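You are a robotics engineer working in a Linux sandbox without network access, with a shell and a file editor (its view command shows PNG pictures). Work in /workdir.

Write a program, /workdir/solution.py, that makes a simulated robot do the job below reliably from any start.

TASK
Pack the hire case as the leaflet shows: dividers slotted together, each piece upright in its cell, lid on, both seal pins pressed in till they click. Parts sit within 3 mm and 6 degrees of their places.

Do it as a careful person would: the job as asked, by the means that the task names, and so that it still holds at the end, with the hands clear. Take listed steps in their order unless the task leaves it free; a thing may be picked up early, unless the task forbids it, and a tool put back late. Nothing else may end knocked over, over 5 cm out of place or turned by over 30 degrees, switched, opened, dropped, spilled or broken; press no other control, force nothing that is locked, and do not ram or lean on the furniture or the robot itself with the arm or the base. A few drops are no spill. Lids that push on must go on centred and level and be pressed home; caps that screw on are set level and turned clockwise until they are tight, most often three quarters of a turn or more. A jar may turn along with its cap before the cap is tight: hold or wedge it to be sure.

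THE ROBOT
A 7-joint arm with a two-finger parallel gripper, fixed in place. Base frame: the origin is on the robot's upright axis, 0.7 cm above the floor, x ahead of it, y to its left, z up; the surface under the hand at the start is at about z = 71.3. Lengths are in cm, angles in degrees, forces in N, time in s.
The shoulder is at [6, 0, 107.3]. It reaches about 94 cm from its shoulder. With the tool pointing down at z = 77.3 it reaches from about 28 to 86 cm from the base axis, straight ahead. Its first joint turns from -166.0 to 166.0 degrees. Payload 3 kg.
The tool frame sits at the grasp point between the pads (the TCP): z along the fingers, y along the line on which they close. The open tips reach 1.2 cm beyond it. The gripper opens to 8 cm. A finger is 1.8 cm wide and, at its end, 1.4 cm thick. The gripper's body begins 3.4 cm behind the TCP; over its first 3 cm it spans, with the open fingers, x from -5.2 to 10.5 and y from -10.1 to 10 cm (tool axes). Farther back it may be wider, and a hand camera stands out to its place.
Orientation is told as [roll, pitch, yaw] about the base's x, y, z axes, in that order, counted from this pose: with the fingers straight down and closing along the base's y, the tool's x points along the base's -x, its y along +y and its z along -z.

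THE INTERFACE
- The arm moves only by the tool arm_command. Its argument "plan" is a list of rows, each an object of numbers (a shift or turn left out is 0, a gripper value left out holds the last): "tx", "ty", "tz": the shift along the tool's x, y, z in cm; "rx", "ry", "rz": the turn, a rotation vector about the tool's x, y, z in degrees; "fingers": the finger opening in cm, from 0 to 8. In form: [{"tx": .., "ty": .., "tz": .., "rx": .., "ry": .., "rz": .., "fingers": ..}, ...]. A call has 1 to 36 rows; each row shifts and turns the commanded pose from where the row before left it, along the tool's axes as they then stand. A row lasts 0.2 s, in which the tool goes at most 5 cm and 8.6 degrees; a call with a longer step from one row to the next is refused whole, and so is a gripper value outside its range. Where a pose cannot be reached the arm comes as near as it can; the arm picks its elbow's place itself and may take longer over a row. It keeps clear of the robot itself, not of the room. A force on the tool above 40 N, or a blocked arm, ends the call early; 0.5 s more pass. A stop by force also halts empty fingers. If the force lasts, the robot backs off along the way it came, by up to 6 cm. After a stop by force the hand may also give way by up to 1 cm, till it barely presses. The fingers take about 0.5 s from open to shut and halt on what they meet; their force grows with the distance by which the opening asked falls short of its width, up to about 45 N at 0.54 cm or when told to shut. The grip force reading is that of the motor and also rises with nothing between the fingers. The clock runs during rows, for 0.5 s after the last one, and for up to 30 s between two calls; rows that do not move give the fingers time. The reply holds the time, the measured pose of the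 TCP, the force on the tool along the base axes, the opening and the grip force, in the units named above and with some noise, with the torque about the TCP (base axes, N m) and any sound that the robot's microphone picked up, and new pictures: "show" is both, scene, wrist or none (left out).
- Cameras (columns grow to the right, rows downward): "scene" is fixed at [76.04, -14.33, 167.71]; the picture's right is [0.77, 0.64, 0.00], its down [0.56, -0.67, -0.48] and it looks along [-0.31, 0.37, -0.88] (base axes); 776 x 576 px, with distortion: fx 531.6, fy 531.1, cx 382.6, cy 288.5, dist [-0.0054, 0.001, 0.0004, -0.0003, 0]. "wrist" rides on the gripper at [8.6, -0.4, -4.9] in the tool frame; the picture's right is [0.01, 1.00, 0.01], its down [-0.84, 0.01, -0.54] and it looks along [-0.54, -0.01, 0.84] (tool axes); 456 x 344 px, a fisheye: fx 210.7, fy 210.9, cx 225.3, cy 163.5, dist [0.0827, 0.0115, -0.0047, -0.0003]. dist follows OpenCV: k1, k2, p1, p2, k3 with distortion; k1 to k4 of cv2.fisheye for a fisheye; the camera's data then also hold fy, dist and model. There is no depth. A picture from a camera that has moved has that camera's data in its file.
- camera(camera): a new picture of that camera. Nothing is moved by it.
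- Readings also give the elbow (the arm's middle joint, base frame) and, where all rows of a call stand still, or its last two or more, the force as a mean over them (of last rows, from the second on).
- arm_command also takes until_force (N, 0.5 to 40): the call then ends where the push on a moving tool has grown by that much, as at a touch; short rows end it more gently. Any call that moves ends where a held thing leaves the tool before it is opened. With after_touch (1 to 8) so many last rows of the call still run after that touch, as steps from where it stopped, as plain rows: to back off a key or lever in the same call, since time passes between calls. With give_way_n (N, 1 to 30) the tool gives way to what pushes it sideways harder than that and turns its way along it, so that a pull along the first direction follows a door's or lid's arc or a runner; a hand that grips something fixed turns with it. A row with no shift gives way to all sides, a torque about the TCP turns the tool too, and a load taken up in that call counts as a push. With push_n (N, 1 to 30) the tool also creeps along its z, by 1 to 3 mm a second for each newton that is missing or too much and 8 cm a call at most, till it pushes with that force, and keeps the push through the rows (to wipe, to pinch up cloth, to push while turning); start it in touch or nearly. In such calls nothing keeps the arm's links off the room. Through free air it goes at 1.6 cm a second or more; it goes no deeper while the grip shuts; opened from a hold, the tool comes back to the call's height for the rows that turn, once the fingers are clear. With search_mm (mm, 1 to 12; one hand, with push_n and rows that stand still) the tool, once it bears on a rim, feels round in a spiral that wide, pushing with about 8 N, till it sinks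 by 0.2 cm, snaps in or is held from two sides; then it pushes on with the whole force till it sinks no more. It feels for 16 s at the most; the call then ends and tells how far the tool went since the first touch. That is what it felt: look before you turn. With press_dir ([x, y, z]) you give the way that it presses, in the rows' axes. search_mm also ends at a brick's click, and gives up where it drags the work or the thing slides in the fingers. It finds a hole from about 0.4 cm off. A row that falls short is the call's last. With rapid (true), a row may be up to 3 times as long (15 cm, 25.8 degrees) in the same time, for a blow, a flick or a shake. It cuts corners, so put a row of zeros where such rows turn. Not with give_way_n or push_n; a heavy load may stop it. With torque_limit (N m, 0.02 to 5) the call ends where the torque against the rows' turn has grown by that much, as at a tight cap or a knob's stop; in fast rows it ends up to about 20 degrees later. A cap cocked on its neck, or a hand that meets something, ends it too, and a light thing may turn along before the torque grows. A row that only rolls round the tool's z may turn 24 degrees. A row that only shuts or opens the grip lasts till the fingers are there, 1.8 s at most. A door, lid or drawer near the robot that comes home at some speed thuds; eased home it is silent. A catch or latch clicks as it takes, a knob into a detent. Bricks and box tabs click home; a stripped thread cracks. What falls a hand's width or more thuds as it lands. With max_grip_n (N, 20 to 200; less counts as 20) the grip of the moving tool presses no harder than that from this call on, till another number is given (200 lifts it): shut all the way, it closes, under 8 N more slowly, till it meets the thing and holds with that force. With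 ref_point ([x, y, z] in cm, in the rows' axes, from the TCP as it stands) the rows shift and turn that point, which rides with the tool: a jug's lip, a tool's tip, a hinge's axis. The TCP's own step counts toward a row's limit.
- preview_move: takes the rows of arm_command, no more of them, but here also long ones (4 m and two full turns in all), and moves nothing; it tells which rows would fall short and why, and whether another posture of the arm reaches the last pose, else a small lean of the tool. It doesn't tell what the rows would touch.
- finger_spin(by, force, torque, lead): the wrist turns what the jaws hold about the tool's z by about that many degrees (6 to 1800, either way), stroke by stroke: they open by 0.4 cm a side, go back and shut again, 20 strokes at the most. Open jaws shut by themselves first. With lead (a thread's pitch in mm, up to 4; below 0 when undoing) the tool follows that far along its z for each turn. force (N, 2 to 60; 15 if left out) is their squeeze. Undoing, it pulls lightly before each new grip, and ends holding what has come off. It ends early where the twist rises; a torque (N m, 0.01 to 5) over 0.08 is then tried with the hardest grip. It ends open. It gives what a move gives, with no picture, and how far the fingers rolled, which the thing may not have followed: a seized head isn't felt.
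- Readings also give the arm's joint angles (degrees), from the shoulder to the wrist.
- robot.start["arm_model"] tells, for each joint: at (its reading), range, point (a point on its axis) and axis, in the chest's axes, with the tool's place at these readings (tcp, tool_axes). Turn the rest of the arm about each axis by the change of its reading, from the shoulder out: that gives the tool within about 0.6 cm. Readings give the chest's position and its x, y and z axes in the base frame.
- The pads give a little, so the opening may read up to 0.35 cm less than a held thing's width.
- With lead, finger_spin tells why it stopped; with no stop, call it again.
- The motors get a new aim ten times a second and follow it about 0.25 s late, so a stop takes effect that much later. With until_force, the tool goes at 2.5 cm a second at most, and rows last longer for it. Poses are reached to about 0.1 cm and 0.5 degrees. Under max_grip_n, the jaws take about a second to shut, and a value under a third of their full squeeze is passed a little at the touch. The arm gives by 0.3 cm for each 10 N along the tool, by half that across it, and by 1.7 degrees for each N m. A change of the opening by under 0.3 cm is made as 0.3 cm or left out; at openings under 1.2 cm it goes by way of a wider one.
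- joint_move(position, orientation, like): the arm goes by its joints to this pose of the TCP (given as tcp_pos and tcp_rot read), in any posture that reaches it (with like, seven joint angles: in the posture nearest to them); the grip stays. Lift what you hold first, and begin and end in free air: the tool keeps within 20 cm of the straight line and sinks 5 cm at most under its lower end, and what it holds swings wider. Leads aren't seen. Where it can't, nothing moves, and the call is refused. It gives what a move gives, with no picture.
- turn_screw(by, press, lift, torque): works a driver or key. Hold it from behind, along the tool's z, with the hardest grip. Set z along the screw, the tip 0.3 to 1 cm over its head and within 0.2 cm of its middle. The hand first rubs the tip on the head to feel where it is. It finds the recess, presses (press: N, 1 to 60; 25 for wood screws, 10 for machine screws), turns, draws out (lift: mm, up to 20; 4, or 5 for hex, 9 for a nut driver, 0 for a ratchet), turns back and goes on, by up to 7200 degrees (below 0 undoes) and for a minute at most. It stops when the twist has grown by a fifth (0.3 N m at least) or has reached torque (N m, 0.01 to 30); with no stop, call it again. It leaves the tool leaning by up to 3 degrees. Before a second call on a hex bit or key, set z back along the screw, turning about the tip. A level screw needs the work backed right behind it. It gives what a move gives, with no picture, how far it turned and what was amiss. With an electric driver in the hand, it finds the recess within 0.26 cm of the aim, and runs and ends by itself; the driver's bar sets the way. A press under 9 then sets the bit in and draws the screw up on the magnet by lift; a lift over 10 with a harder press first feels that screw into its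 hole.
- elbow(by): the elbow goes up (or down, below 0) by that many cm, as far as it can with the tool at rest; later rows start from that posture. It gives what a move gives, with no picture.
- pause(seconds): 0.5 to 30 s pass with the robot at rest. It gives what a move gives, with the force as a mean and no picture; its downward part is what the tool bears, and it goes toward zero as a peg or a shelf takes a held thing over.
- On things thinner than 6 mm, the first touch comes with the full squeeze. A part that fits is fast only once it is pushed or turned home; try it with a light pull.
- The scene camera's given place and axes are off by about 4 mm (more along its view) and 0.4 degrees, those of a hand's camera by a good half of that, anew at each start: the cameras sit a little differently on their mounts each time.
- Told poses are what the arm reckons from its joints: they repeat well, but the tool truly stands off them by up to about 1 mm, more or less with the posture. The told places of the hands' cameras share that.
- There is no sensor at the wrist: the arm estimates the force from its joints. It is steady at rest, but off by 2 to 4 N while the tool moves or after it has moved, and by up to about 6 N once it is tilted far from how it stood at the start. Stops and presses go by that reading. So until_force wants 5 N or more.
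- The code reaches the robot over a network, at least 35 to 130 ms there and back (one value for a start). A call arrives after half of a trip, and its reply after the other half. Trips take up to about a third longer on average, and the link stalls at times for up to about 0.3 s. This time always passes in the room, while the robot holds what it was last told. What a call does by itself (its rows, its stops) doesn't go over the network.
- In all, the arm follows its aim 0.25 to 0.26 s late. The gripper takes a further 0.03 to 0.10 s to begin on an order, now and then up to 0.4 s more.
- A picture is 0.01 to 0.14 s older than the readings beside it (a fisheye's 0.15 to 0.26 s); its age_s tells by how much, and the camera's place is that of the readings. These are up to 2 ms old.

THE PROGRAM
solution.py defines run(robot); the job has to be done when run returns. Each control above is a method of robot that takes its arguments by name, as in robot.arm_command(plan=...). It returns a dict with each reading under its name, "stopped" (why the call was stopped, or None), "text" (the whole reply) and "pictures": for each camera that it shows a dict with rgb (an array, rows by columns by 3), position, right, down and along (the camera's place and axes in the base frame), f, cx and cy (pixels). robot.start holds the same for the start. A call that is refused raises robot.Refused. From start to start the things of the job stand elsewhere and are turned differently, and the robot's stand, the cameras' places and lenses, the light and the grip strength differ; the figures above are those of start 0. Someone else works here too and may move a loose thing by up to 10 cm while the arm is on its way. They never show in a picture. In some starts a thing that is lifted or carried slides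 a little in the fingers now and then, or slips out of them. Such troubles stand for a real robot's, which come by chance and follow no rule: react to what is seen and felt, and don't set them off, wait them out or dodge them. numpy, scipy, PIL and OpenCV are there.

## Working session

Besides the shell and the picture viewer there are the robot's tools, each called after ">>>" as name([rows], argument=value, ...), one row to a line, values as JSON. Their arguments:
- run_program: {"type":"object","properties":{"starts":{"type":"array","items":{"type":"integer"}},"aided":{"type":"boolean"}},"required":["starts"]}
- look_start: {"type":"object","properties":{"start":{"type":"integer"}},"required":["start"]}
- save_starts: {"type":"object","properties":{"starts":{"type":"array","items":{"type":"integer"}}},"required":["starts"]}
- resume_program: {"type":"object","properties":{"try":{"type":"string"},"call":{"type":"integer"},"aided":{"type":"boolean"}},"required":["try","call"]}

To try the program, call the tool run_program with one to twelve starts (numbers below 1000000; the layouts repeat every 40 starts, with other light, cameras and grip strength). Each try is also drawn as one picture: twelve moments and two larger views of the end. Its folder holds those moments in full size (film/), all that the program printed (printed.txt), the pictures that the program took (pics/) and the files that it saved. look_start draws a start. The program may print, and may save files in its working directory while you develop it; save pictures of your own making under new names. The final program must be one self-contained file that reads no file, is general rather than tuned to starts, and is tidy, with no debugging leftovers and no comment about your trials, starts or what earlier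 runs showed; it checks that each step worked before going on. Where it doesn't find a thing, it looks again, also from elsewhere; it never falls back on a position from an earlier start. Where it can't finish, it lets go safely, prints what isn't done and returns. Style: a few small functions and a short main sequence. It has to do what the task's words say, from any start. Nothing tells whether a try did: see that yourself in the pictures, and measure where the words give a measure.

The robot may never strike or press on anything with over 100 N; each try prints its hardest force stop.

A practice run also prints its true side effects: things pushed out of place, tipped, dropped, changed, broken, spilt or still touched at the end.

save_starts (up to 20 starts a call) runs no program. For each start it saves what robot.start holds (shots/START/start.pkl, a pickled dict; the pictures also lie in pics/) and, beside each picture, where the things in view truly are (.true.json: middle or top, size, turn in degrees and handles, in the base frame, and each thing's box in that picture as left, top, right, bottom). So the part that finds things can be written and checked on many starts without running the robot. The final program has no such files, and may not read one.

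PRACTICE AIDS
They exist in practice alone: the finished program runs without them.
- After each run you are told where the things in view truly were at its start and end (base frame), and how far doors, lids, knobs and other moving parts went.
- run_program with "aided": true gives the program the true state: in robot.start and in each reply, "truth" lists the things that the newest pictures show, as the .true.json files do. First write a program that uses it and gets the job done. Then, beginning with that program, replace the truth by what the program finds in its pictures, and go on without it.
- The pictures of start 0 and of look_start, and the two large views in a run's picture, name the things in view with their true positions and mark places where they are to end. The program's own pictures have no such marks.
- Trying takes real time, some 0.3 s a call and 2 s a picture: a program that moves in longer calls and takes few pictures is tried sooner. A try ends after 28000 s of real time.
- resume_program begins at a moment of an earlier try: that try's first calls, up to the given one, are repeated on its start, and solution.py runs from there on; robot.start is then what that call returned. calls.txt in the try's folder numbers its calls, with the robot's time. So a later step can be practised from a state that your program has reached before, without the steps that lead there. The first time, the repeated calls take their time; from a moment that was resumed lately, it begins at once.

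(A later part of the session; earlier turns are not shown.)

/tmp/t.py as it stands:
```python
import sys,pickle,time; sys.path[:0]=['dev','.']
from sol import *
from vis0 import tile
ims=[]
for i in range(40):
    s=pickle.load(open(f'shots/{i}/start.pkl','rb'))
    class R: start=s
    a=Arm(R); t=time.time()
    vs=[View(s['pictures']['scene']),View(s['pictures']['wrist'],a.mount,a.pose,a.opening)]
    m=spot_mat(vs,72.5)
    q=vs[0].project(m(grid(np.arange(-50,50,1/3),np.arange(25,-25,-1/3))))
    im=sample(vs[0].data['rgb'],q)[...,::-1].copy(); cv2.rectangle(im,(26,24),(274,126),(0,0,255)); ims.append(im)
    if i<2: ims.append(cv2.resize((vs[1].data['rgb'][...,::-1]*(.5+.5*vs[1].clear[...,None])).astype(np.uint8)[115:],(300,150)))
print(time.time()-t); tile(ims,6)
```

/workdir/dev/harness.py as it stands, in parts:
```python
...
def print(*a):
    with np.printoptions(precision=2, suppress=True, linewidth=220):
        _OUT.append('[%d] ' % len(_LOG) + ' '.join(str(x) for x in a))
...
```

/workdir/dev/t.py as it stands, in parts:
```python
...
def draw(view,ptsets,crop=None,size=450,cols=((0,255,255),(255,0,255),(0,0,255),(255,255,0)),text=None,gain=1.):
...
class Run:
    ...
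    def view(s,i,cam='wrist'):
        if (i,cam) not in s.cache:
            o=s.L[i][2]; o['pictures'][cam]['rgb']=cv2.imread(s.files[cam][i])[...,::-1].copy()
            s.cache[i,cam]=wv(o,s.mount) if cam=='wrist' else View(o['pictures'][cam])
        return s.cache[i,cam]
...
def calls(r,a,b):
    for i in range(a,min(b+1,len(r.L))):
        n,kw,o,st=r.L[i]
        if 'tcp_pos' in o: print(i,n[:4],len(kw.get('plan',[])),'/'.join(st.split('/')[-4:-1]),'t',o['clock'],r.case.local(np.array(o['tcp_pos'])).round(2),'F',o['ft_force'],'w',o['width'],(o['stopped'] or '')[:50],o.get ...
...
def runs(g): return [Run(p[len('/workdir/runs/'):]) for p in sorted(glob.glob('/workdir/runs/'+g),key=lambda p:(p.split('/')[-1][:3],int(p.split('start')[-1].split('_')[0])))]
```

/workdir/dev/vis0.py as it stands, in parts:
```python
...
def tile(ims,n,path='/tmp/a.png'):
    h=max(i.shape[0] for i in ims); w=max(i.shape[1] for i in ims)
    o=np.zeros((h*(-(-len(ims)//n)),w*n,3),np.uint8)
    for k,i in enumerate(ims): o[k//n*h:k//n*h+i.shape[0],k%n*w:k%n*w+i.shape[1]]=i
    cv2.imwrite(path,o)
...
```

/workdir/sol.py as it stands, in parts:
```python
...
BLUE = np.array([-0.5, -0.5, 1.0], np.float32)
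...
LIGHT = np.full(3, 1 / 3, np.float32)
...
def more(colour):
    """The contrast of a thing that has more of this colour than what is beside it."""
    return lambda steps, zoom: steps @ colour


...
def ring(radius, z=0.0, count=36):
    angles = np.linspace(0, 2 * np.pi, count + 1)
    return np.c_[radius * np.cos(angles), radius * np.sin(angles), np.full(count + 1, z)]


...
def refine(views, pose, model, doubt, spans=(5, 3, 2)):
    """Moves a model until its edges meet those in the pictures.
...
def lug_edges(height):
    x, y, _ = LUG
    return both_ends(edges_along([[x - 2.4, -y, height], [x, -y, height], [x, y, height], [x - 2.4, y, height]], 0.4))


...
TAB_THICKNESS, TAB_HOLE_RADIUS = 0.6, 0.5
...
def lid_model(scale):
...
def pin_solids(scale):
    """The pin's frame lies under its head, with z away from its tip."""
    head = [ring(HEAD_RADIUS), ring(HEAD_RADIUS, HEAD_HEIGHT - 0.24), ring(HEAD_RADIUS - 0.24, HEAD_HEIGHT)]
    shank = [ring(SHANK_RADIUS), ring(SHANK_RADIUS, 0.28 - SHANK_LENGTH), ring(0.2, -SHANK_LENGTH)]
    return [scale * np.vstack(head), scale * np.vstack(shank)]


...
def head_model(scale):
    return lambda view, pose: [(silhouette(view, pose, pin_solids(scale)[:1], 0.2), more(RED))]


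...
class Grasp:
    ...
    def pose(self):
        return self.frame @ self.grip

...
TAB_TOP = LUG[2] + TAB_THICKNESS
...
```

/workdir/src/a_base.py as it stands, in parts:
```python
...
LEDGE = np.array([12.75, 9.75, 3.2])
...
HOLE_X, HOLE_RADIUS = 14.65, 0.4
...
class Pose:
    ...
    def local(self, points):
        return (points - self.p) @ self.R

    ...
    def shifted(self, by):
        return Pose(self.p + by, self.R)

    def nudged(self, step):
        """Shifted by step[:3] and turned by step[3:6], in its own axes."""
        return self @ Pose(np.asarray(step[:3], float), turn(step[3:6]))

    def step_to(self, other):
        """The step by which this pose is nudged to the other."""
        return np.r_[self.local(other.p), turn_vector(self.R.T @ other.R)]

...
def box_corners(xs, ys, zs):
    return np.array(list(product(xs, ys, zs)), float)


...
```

```bash
cd /workdir && cat dev/t.py | cut -c1-220; rm -f /tmp/a.png; cat > /tmp/q.py <<'E'
exec(open('/workdir/dev/td.py').read())
ims=[]
for g,ids in (('042_start102',(680,687,749)),('042_start110',(502,503,504,512,514,565)),('042_start112',(264,300,317))):
    r=list(runs(g))[0]
    for i in ids:
        i=min(r.idx,key=lambda j:abs(j-i))
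        ims.append(draw(r.view(i),[],None,456,text=g[-3:]+' %d'%i))
tile(ims,4)
E
python3 /tmp/q.py
```

```text
import sys; sys.path.insert(0,'/workdir'); sys.path.insert(0,'/workdir/dev')
import pickle, glob, time, json
from sol import *
import sol
from vis0 import tile
np.set_printoptions(precision=3,suppress=True,linewidth=200)
def tool_of(o): return Pose(np.array(o['tcp_pos'],float),Rotation.from_euler('xyz',o['tcp_rot'],degrees=True).as_matrix()@DOWN)
def wv(o,mount): return View(o['pictures']['wrist'],mount,tool_of(o),o['width'])
def draw(view,ptsets,crop=None,size=450,cols=((0,255,255),(255,0,255),(0,0,255),(255,255,0)),text=None,gain=1.):
    im=np.clip(view.data['rgb'][...,::-1]*float(gain),0,255).astype(np.uint8); qs=[view.project(np.reshape(p,(-1,3))) for p in ptsets]
    if crop is None: k=size/im.shape[1]; o=np.zeros(2); sh=(size,int(im.shape[0]*k))
    else:
        q=view.project(np.reshape(crop,(-1,3))) if crop is not True else np.vstack(qs)
        q=np.clip(q,0,[im.shape[1],im.shape[0]])
        lo,hi=q.min(0)-8,q.max(0)+8; w=(hi-lo).max(); o=(lo+hi)/2-w/2; k=size/w; sh=(size,size)
    out=cv2.warpAffine(im,np.array([[k,0,-k*o[0]],[0,k,-k*o[1]]]),sh,flags=cv2.INTER_CUBIC if k>=1 else cv2.INTER_LINEAR)
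    for i,q in enumerate(qs):
        for x,y in (q-o)*k:
            if -9<x<3000 and -9<y<3000: cv2.circle(out,(int(round(x)),int(round(y))),1 if k>1.4 else 0,cols[i%len(cols)],-1)
    if text is not None: cv2.putText(out,str(text),(4,18),0,.6,(0,255,255),2)
    return out
def ray(view,px):
    r=least_squares(lambda d:view.project(view.camera(np.r_[d,1.]))-px,[0,0.]).x
    return view.camera.p,unit(view.camera.R@np.r_[r,1.])
def hit(view,px,z):
    c,d=ray(view,np.array(px,float)); return c+d*(z-c[2])/d[2]
def start0():
    L=pickle.load(open('/workdir/runs/004_start0/log.pkl','rb'))[1:]+pickle.load(open('/workdir/runs/005_start0/log.pkl','rb'))[1:15]
    m=np.array([-0.069,-0.048,-0.259,-0.032,0.177,-0.19])
    h0,h1=np.array([34.16,42.076,71.92]),np.array([54.065,22.,71.92])
    return [wv(o,m) for o in L],Pose((h0+h1)/2,turn(heading(h1-h0)*Z))
def fitdims(vs,pose,d,fn,free=(0,1,2,5),spans=(5,3,2,2,2)):
    """fn(d)-> list of ('sil'|'line', points, contrast, n)"""
    d=np.array(d,float); free=list(free)
    for span in spans:
        M=[]
        for v in vs:
            for k,(kind,S,con,n) in enumerate(fn(d)):
                idx=np.arange(len(S))
                if kind=='sil': idx=cv2.convexHull(np.float32(v.project(pose(S))),None,True,False)[:,0]; idx=np.r_[idx,idx[0]]
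                Wt=np.eye(len(S))[idx]
                way=np.r_[0,np.cumsum(norm(np.diff(S[idx],axis=0)))]; at=(np.arange(n)[:,None]+[.5,.52])*way[-1]/n
                W=np.stack([np.interp(at,way,c) for c in Wt.T],-1); E=W@S
                ok=v.shows(v.project(pose(E[:,0])))
                q,nn,st=find_edges(v,pose(E),con,span); ok&=st>.04
                M.append((v,k,W[ok,0],q[ok],nn[ok]))
        def ap(x):
            st=np.zeros(6); st[free]=x[:len(free)]; return pose.nudged(st),d+x[len(free):]
        def res(x):
            P,dd=ap(x); S=fn(dd)
            return np.concatenate([((v.project(P(W@S[k][1]))-q)*n).sum(1) for v,k,W,q,n in M]+[x*.3])
        r=least_squares(res,np.zeros(len(free)+len(d)),loss='cauchy',f_scale=.2*span); pose,d=ap(r.x)
    return pose,d,np.median(abs(r.fun)),[[pose(W@fn(d)[k][1]) for v2,k,W,q,n in M if v2 is v] for v in vs]
import os
class Run:
        s.path=path=glob.glob('/workdir/runs/'+path)[0]; s.L=pickle.load(open(path+'/log.pkl','rb')); s.mount=np.zeros(6); s.k=int(path.split('start')[-1].split('_')[0])
        s.files={}
        for cam in ('wrist','scene'):
            fs=sorted(glob.glob(path+'/pics/*_%s.png'%cam),key=lambda f:int(f.split('/')[-1].split('_')[0]))
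            idx=[i for i,l in enumerate(s.L) if cam in l[2]['pictures']]
            s.files[cam]=dict(zip(idx,fs[len(fs)-len(idx):]))
        s.idx=list(s.files['wrist']); s.cache={}
        s.truth=s.L[0][2].get('truth')
        if os.path.exists(path+'/cal.pkl'):
            p,R,s.scale,m=pickle.load(open(path+'/cal.pkl','rb')); s.case=Pose(p,R); s.mount[:]=m
    def view(s,i,cam='wrist'):
        if (i,cam) not in s.cache:
            o=s.L[i][2]; o['pictures'][cam]['rgb']=cv2.imread(s.files[cam][i])[...,::-1].copy()
            s.cache[i,cam]=wv(o,s.mount) if cam=='wrist' else View(o['pictures'][cam])
        return s.cache[i,cam]
    @property
    def V(s): return [s.view(i) for i in s.idx]
    def things(s):
        T=[]
        for l in s.L:
            for t in l[2].get('truth') or []:
                if not any(u['name']==t['name'] and norm(np.subtract(u['centre'],t['centre']))<1 for u in T): T.append(t)
        return T
def ortho(views,frame,ur,vr,z,ppc=8):
    P=frame(grid(np.arange(*ur,1/ppc),np.arange(vr[1],vr[0],-1/ppc),z)); best=np.zeros(P.shape[:2]); out=np.zeros(P.shape,np.uint8)
    for v in views:
        q=v.project(P); w=v.shows(q)*(unit(v.camera.p-P)[...,2]); m=w>best; best[m]=w[m]; out[m]=sample(v.data['rgb'],q)[m][:,::-1]
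    return out
def moves(r,th=.25):
    """prints changes of true things over the calls"""
    last={}
    for i,l in enumerate(r.L):
        o=l[2]
        if o.get('heard'): print(i,'heard',o['heard'],l[3][-40:])
        if o.get('stopped') and 'as much as' not in o['stopped']: print(i,'STOP',o['stopped'],l[3][-60:])
def calls(r,a,b):
    for i in range(a,min(b+1,len(r.L))):
        n,kw,o,st=r.L[i]
        if 'tcp_pos' in o: print(i,n[:4],len(kw.get('plan',[])),'/'.join(st.split('/')[-4:-1]),'t',o['clock'],r.case.local(np.array(o['tcp_pos'])).round(2),'F',o['ft_force'],'w',o['width'],(o['stopped'] or '')[:50],o.get
def fk(r,angles):
    m=r.L[0][2]['arm_model']; ch=np.array(r.L[0][2]['chest position']); T=Pose(np.zeros(3)); pts=[];axs=[]
    for p,a,at,q in zip(m['point'],m['axis'],m['at'],angles):
        p=np.array(p); R=turn(np.array(a)*(q-at)); pts.append(T(p)+ch); axs.append(T.R@a); T=T@Pose(p-R@p,R)
    return np.array(pts+[T(m['tcp'])+ch]),np.array(axs)
def mark(r,word):
    import re
    m=re.search(r'\[(\d+)\] '+word,open(r.path+'/out.txt').read()); return int(m.group(1)) if m else None
def runs(g): return [Run(p[len('/workdir/runs/'):]) for p in sorted(glob.glob('/workdir/runs/'+g),key=lambda p:(p.split('/')[-1][:3],int(p.split('start')[-1].split('_')[0])))]
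```

View /tmp/a.png

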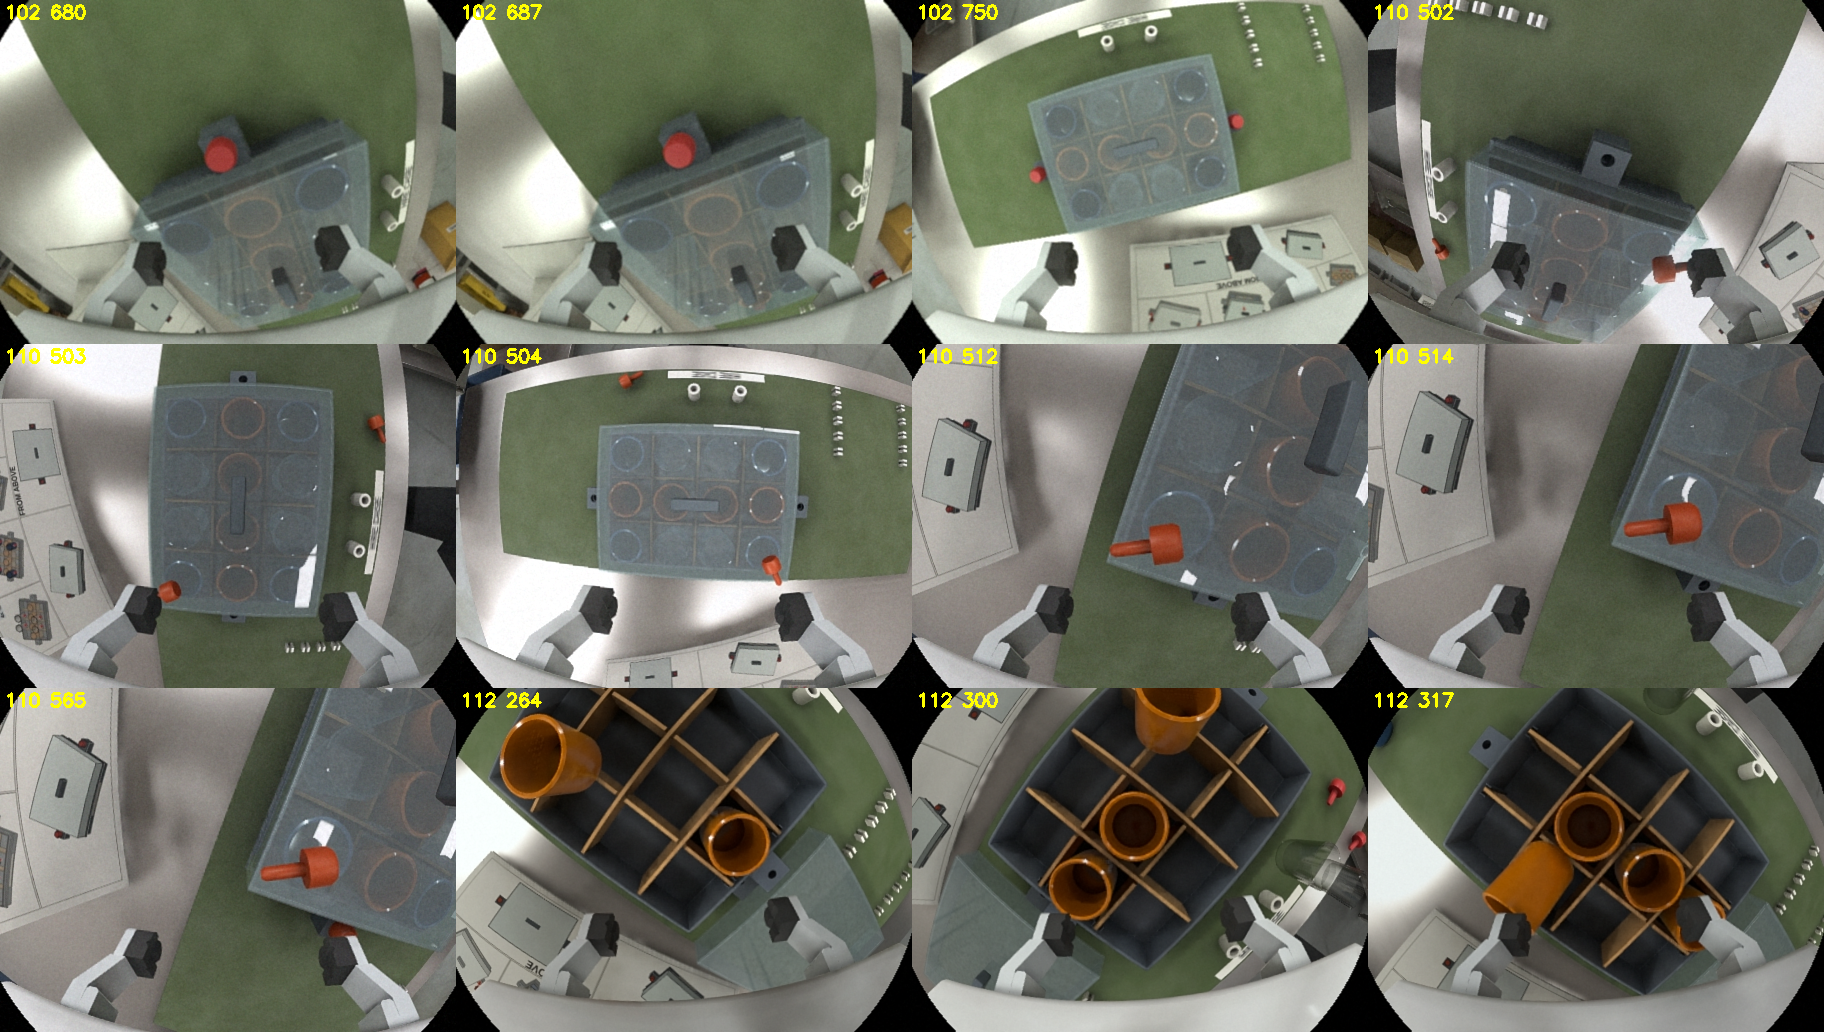

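```bash
cd /workdir && cat > /tmp/q.py <<'E'
exec(open('/workdir/dev/td.py').read())
r=list(runs('042_start102'))[0]
calls(r,664,692)
for i,l in enumerate(r.L):
    if 'press/sink' in l[3] and i<690: print(i,l[2]['stopped'],l[2]['ft_force'],l[2]['wrist_torque'],l[2].get('heard'),l[2]['joint angles'])
E
python3 /tmp/q.py | cut -c1-170; for f in runs/04[12]_*/out.txt; do echo -n "$(basename $(dirname $f) | sed 's/start//') "; grep -B2 -m2 "pressed" <(awk '/lid on/{p=1} p' $f) | grep -v "^--" | sed 's/^\[[0-9]*\] *//; s/down \(\[[^]]*\]\).*/d\1/; s/pressed \[.*\]//; s/seen/s/' | tr -s ' ' | tr '\n' ' '; echo; done
```

```text
664 arm_ 2 look_from/go/follow t 1710.6 [ 24.14 -14.19   9.5 ] F [1.7, -1.4, -1.5] w 5.0   P
665 arm_ 12 lower/feel/follow t 1713.6 [ 24.23 -14.09   3.6 ] F [2.9, -1.3, -0.9] w 5.0   
666 arm_ 7 lower/feel/follow t 1715.5 [ 24.29 -14.07   1.61] F [2.3, -2.6, -2.0] w 5.0   
667 arm_ 13 close/close_on/grip t 1718.7 [ 24.29 -14.07   1.62] F [2.3, -2.7, -1.8] w 1.97   
668 arm_ 7 lift/feel/follow t 1720.6 [ 24.36 -14.07   4.63] F [0.2, -1.5, -2.1] w 1.97   
670 arm_ 34 bring_pin/go/follow t 1728.1 [15.33 -0.1  13.93] F [2.3, -0.4, -0.9] w 1.97   
671 arm_ 9 lower/feel/follow t 1730.5 [15.36 -0.05  9.66] F [0.5, 0.1, -1.4] w 1.97   
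672 arm_ 7 lower/feel/follow t 1732.4 [15.34 -0.11  7.6 ] F [2.0, -1.2, -2.9] w 1.97   
673 arm_ 12 sink/feel/follow t 1735.5 [15.34 -0.1   6.42] F [0.6, 0.4, -1.8] w 1.97 stopped in row 12: the force on the tool changed b  
674 arm_ 3 seat/shift/follow t 1736.7 [15.33 -0.18  7.8 ] F [-0.7, -0.7, -2.4] w 1.97   
675 arm_ 4 lower/feel/follow t 1738.0 [15.56 -0.06  9.49] F [-0.7, -0.5, -2.3] w 1.97   
676 arm_ 7 lower/feel/follow t 1740.0 [15.56 -0.08  7.34] F [2.1, -1.3, -3.4] w 1.97   
677 arm_ 12 sink/feel/follow t 1742.9 [15.66 -0.15  5.88] F [0.5, -0.9, 2.8] w 1.97   
678 arm_ 4 bring_pin/release/grip t 1745.1 [15.68 -0.15  5.88] F [1.5, -0.9, -2.1] w 4.07   
679 arm_ 5 release/shift/follow t 1746.6 [15.56 -0.17  8.62] F [1.5, 0.0, -2.4] w 4.07   
680 arm_ 16 look_from/go/follow t 1750.4 [12.73 -0.07 12.43] F [0.8, -1.2, -1.7] w 7.98   P
681 arm_ 6 press/go/follow t 1752.2 [14.73 -0.05 11.74] F [1.9, 0.3, -1.8] w 0.0   
682 arm_ 3 lower/feel/follow t 1753.4 [14.77 -0.1  10.23] F [1.7, -1.6, -0.2] w 0.0   
683 arm_ 7 lower/feel/follow t 1755.3 [14.66 -0.08  8.22] F [2.7, -0.9, 0.6] w 0.0   
684 arm_ 22 sink/feel/follow t 1759.7 [14.49  0.27  7.23] F [1.2, -1.5, 5.5] w 0.0 stopped in row 19: the force on the tool changed b  
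685 arm_ 6 press/shift/follow t 1761.4 [14.53  0.19 11.12] F [3.0, -1.6, -0.3] w 0.0   
686 arm_ 2 let_go/go/follow t 1762.4 [14.44  0.2  14.81] F [2.7, -0.8, -1.4] w 0.0   
687 arm_ 8 look_from/go/follow t 1764.9 [12.58  0.29 12.45] F [3.1, 0.0, 1.6] w 8.0   P
688 arm_ 7 press/go/follow t 1766.9 [14.66 -0.16 11.51] F [3.2, -1.2, 0.2] w 0.0   
689 arm_ 3 lower/feel/follow t 1768.1 [14.61 -0.13 10.16] F [2.1, -1.6, 0.0] w 0.0   
690 arm_ 7 lower/feel/follow t 1770.0 [14.61 -0.17  8.06] F [2.4, 0.0, -1.0] w 0.0   
691 arm_ 21 sink/feel/follow t 1773.8 [14.67 -0.14  7.25] F [-1.8, -3.1, 5.1] w 0.0 stopped in row 16: the force on the tool changed b  
692 arm_ 6 press/shift/follow t 1775.6 [14.6  -0.18 11.23] F [2.1, -1.4, -0.6] w 0.0   
605 stopped in row 22: the force on the tool changed by as much as was asked; the commanded pose now lies on the row's line, as far along as the tool got [2.7, -3.2, 3.2]
684 stopped in row 19: the force on the tool changed by as much as was asked; the commanded pose now lies on the row's line, as far along as the tool got [1.2, -1.5, 5.5]
041_134 d[ 0.04 -0.01 -0.15] s [ 0.14 -0.02 1.06] 1.0  snap d[ 0.02 -0.04 -0.27] s [ 0.08 -0.09 0.9 ] 1.0  snap 
041_83 d[ 0.08 0.03 -0.22] s [0.16 0.03 1.19] 1.0  snap d[ 0.11 -0.02 -0.15] s [ 0.17 -0.1 1.2 ] 1.0  snap 
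041_85 d[ 0.05 -0.04 0.06] s [ 0.16 -0. 1.32] 0.91  snap d[-0.03 0.03 -0.19] s [ 0.09 -0.03 1.03] 1.0  snap 
041_86 d[-0.01 -0.02 -0.11] s [ 0.09 -0. 1.15] 1.0  snap d[-0.03 -0.02 -0.04] s [ 0.11 -0.06 1.28] 1.0  snap 
041_88 d[ 0. 0.04 -0.18] s [0.15 0.05 1.05] 0.98  snap d[ 0.03 -0.03 -0.19] s [ 0.19 -0.07 1.03] 0.98  snap 
041_89 d[ 0.03 -0.04 -0.18] s [ 0.21 -0.04 1.13] 0.96  snap d[ 0.03 -0.04 -0.02] s [ 0.09 -0.09 1.1 ] 1.0  snap 
041_91 d[-0.01 -0. -0.13] s [-0.1 0.15 1.67] 0.87  snap d[-0.11 0.01 -0. ] s [-0.03 -0.03 1.14] 1.0  snap 
041_93 d[ 0.01 -0.06 -0.13] s [ 0.07 -0.03 0.99] 0.93  snap d[-0.04 -0.04 -0.14] s [ 0.04 -0.05 0.94] 1.0  snap 
041_95 d[-0.02 -0.02 -0.1 ] s [0.04 0.27 1.29] 0.98  snap d[-0.09 0.01 -0.05] s [ 0. -0.08 1.14] 0.96  snap 
041_96 d[-0.04 -0.04 -0.04] s [ 0.1 -0.01 1.16] 0.95  snap d[-0.06 0.04 -0.01] s [-0.01 -0.04 1.13] 1.0  snap 
041_97 d[ 0.05 0. -0.06] s [ 0.11 -0.01 1.09] 0.93  snap d[-0. -0.01 -0.13] s [ 0.07 -0.05 1.04] 0.96  snap 
041_98 d[-0.05 0.03 -0.11] s [-0.02 0.01 0.95] 0.98  snap d[ 0.02 0.02 -0.13] s [ 0.06 -0. 0.96] 1.0  snap 
042_100 d[ 0.01 -0.03 -0.24] s [ 0.15 -0.05 0.99] 1.0  snap d[-0.09 -0.02 0.03] s [ 0.08 -0.07 1.23] 1.0  snap 
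042_101 d[ 0.07 -0.04 0.08] s [ 0.13 -0.05 1.37] 0.93  snap d[-0.02 -0.05 -0.12] s [ 0.08 -0.14 0.96] 1.0  snap 
042_102 d[ 0.08 -0.04 -0.1 ] s [ 0.15 -0.06 1.16] 0.98  snap d[ 0.21 -0.01 0.01] s [ 0.38 -0.04 1.22] 0.96  None 
042_103 d[ 0.06 -0.04 -0.11] s [ 0.21 -0.02 1.16] 0.93  snap d[ 0.02 -0.02 -0.04] s [ 0.12 -0.12 1.17] 1.0  snap 
042_104 d[ 0.01 -0.04 -0.17] s [0.18 0. 1.17] 1.0  snap d[-0.01 -0.05 -0.02] s [ 0.12 -0.08 1.29] 1.0  snap 
042_105 d[ 0.03 -0.02 -0.02] s [ 0.12 -0.01 1.22] 0.96  snap d[ 0.07 -0.06 0.05] s [ 0.09 -0.1 0.99] 1.0  snap 
042_106 d[ 0.06 0.01 -0.03] s [0.13 0. 1.27] 0.94  snap d[ 0.01 0.01 -0.15] s [ 0.11 -0.08 1.04] 1.0  snap 
042_107 d[ 0.04 0.03 -0.18] s [0.17 0.04 1. ] 1.0  snap d[-0.02 -0.06 -0.12] s [ 0.09 -0.06 1.02] 1.0  snap 
042_108 d[ 0.04 0.01 -0.09] s [0.11 0. 1.14] 1.0  snap d[-0.01 -0.05 -0.18] s [ 0.09 -0.07 1.03] 1.0  snap 
042_109 d[ 0.07 -0.01 -0.03] s [ 0.13 -0.05 1.2 ] 0.93  snap d[-0.01 -0.11 -0.15] s [ 0.02 -0.13 0.97] 1.0  snap 
042_110 d[ 0.04 -0.02 0.15] s [ 0.21 -0.02 1.46] 1.0  snap 
042_112 
```

```bash
cd /workdir && rm -f /tmp/a.png; cat > /tmp/q.py <<'E'
exec(open('/workdir/dev/td.py').read())
ims=[]
r=list(runs('042_start102'))[0]; s=r.scale
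seat=r.case.nudged([s*HOLE_X,0,s*TAB_TOP,0,0,0]); print(s,[i for i in r.idx if i>650])
box=seat(box_corners((-2,2),(-2,2),(-1,3)))
for i in (655,656,680,687,743,750):
    v=r.view(i)
    ims.append(draw(v,[seat(s*ring(.5)),r.case(s*lug_edges(TAB_TOP)[:,0])],box,450,text=i,gain=1.5))
tile(ims,3)
place=r.case.nudged([0,0,s*LEDGE[2],0,0,0])
for ids in ((656,657),(680,),(687,),(743,),(750,)):
    f=refine([r.view(i) for i in ids],place,lid_model(s),(.3,.3,0,0,0,1),(5,3,2)); print(ids,place.step_to(f.pose),f.support)
E
python3 /tmp/q.py; ls runs/042_start102/film
```

```text
0.9819712027305659 [655, 656, 657, 658, 659, 660, 661, 664, 680, 687, 694, 701, 708, 715, 722, 729, 736, 743, 750]
(656, 657) [ 0.283 -0.284  0.     0.     0.     0.648] 0.6947890818858561
(680,) [ 0.299 -0.382  0.     0.     0.     0.952] 0.6818181818181818
(687,) [-0.015 -0.392  0.     0.     0.     0.995] 0.6165413533834586
(743,) [ 0.285 -0.248  0.     0.     0.    -0.225] 0.553030303030303
(750,) [ 0.37  -0.126  0.     0.     0.     0.81 ] 0.5095238095238095
00_0s.png
01_51s.png
02_105s.png
03_177s.png
04_278s.png
05_430s.png
06_676s.png
07_836s.png
08_1031s.png
09_1270s.png
10_1569s.png
11_1896s.png
```

View /tmp/a.png

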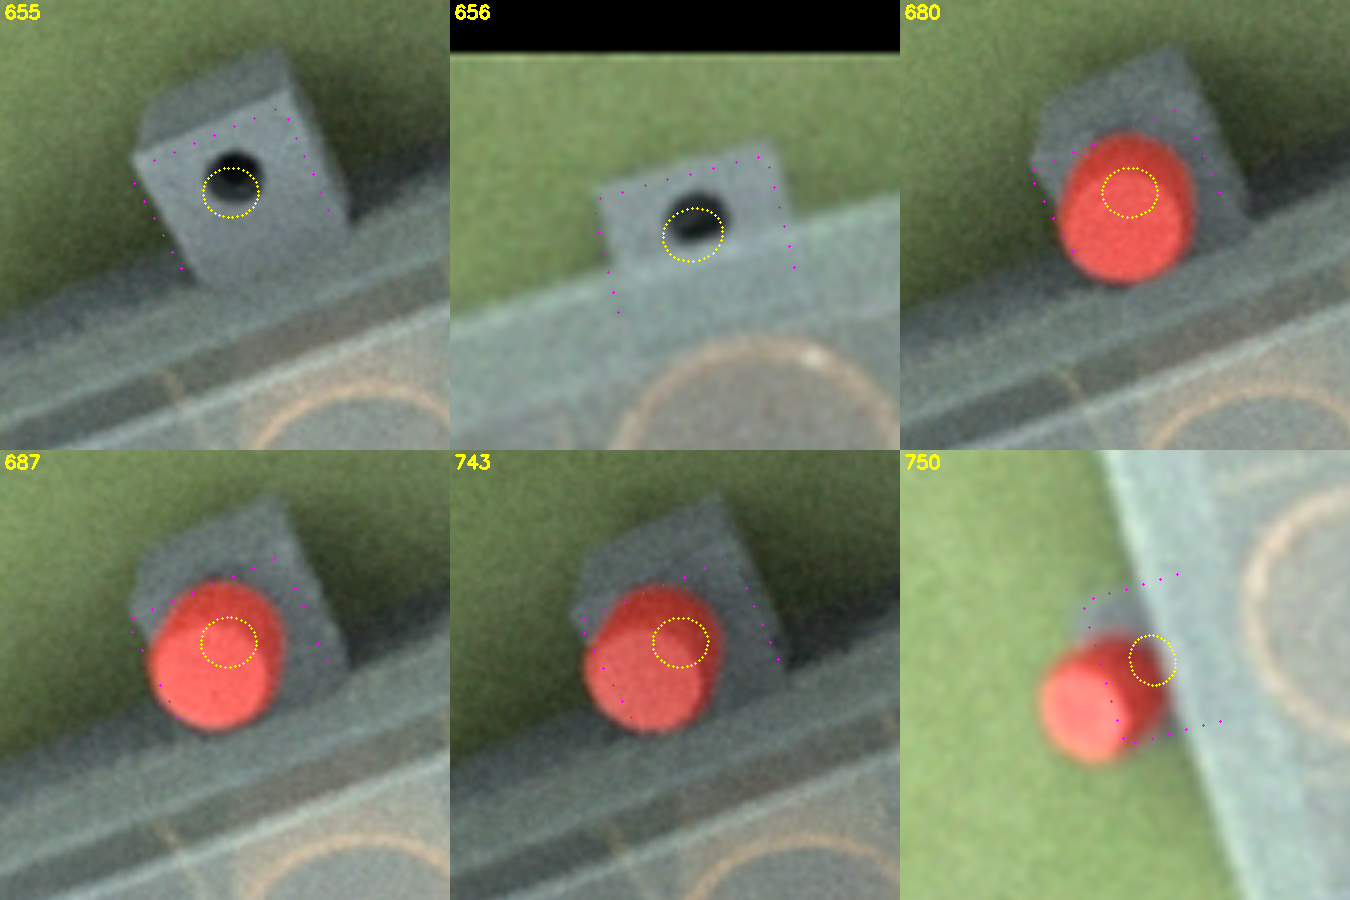

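```bash
cd /workdir && rm -f /tmp/a.png; cat > /tmp/q.py <<'E'
exec(open('/workdir/dev/td.py').read())
ims=[]
r=list(runs('042_start102'))[0]; s=r.scale
place=r.case.nudged([0.28,-.28,s*LEDGE[2],0,0,.7])
def tabm(view,pose):
    e=s*lug_edges(TAB_THICKNESS); return [(e[e[:,0,0]>0],more(LIGHT+BLUE))]
for ids in ((655,),(680,),(687,),(743,),(743,750)):
    V=[r.view(i) for i in ids]
    f=refine(V,place,tabm,(.3,.3,0,0,0,0),(5,3,2)); seat=f.pose.nudged([s*HOLE_X,0,s*TAB_THICKNESS,0,0,0])
    g=refine(V,seat.shifted(.85*Z),head_model(s),(.3,.3,.1,8,8),(8,5,3,2))
    print(ids,r.case.local(seat.p),f.support,seat.step_to(g.pose),g.support)
    box=seat(box_corners((-2,2),(-2,2),(-1,3)))
    ims.append(draw(V[-1],[g.pose(pin_solids(s)[0]),f.pose(s*lug_edges(TAB_THICKNESS)[:,0])],box,400,text=ids[-1],gain=1.5))
im=cv2.imread(r.path+'/film.png'); print(im.shape)
tile(ims,5)
E
python3 /tmp/q.py; cat dev/res.py dev/res_pins.py; grep -n "track\|lid at\|lid on" runs/042_start102/out.txt | tail -12
```

```text
(655,) [14.632 -0.131  3.731] 0.65 [-0.478  0.208  0.874  6.848 -5.063 -0.   ] 0.08888888888888889
(680,) [14.61  -0.111  3.731] 0.35 [ 0.278 -0.099  1.028 -5.219  1.61  -0.   ] 1.0
(687,) [14.64  -0.154  3.731] 0.25 [ 0.267  0.036  0.95  -8.618  4.113  0.   ] 1.0
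(743,) [14.715 -0.301  3.731] 0.55 [  0.227   0.382   0.948 -10.122   4.968  -0.   ] 1.0
(743, 750) [14.71  -0.039  3.731] 0.425 [  0.166   0.175   0.779 -12.632   2.582   0.   ] 0.9444444444444444
(1000, 1280, 3)
# usage: res.py RUN ndividers_done ncups_done [lid_done]
exec(open('/workdir/dev/td.py').read())
r=Run(sys.argv[1]); nd,nc=int(sys.argv[2]),int(sys.argv[3]); mat=mat_of(r); leaf='None'
P=lambda q:'Pose(np.array(%r), np.array(%r))'%(q.p.tolist(),q.R.tolist())
if os.path.exists(r.path+'/cal2.pkl'):
    a=pickle.load(open(r.path+'/cal2.pkl','rb')); mat=Pose(*a[:2]); leaf=P(Pose(*a[2:]))
open('/workdir/dev/_res.py','w').write(f'''
def study_table(bench):
    bench.case, bench.mat, bench.leaflet, bench.scale = {P(r.case)}, {P(mat)}, {leaf}, {float(r.scale)}
    bench.arm.mount[:] = {r.mount.tolist()}; bench.packed = set(_done)
    print("case mat", bench.case.local(bench.mat.p))
    _pk.dump((bench.case.p, bench.case.R, bench.scale, bench.arm.mount), open("cal.pkl", "wb"))
DIVIDER_PLACES = DIVIDER_PLACES[{nd}:]; _done, CUP_PLACES = CUP_PLACES[:{nc}], CUP_PLACES[{nc}:]
''')

def pack_dividers(bench): pass
def pack_cups(bench): pass
def close_case(bench): bench.lid = bench.at(0, 0, LEDGE[2])
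def seal_case(bench):
    persist(bench, bring_pin, pin_is_in, 1)
13:[62]   track [0.15 0.04 0.  ] -0.01 0.84
19:[91]   track [ 0.16 -0.01  0.  ] 0.32 0.86
106:[479]   track [ 0.   -0.13  0.  ] 0.13 0.76
118:[529]   track [-0.15  0.04  0.  ] 0.07 0.62
125:[557]   track [-0.02 -0.17  0.  ] 0.06 0.86
127:[559]   track [0.07 0.12 0.  ] -0.1 0.83
130:[579]   lid on [ 0.01 -0.06 -0.11] [-0.15 -0.18  0.32] 0.78
131:[581]   lid at [ 0.04 -0.03 -0.06] 0.24 0.8
138:[609]   lid at [ 0.02 -0.03 -0.06] 0.19 0.76
148:[640]   lid at [ 0.02 -0.01 -0.05] 0.17 0.72
154:[658]   lid at [ 0.05 -0.03 -0.07] 0.16 0.74
```

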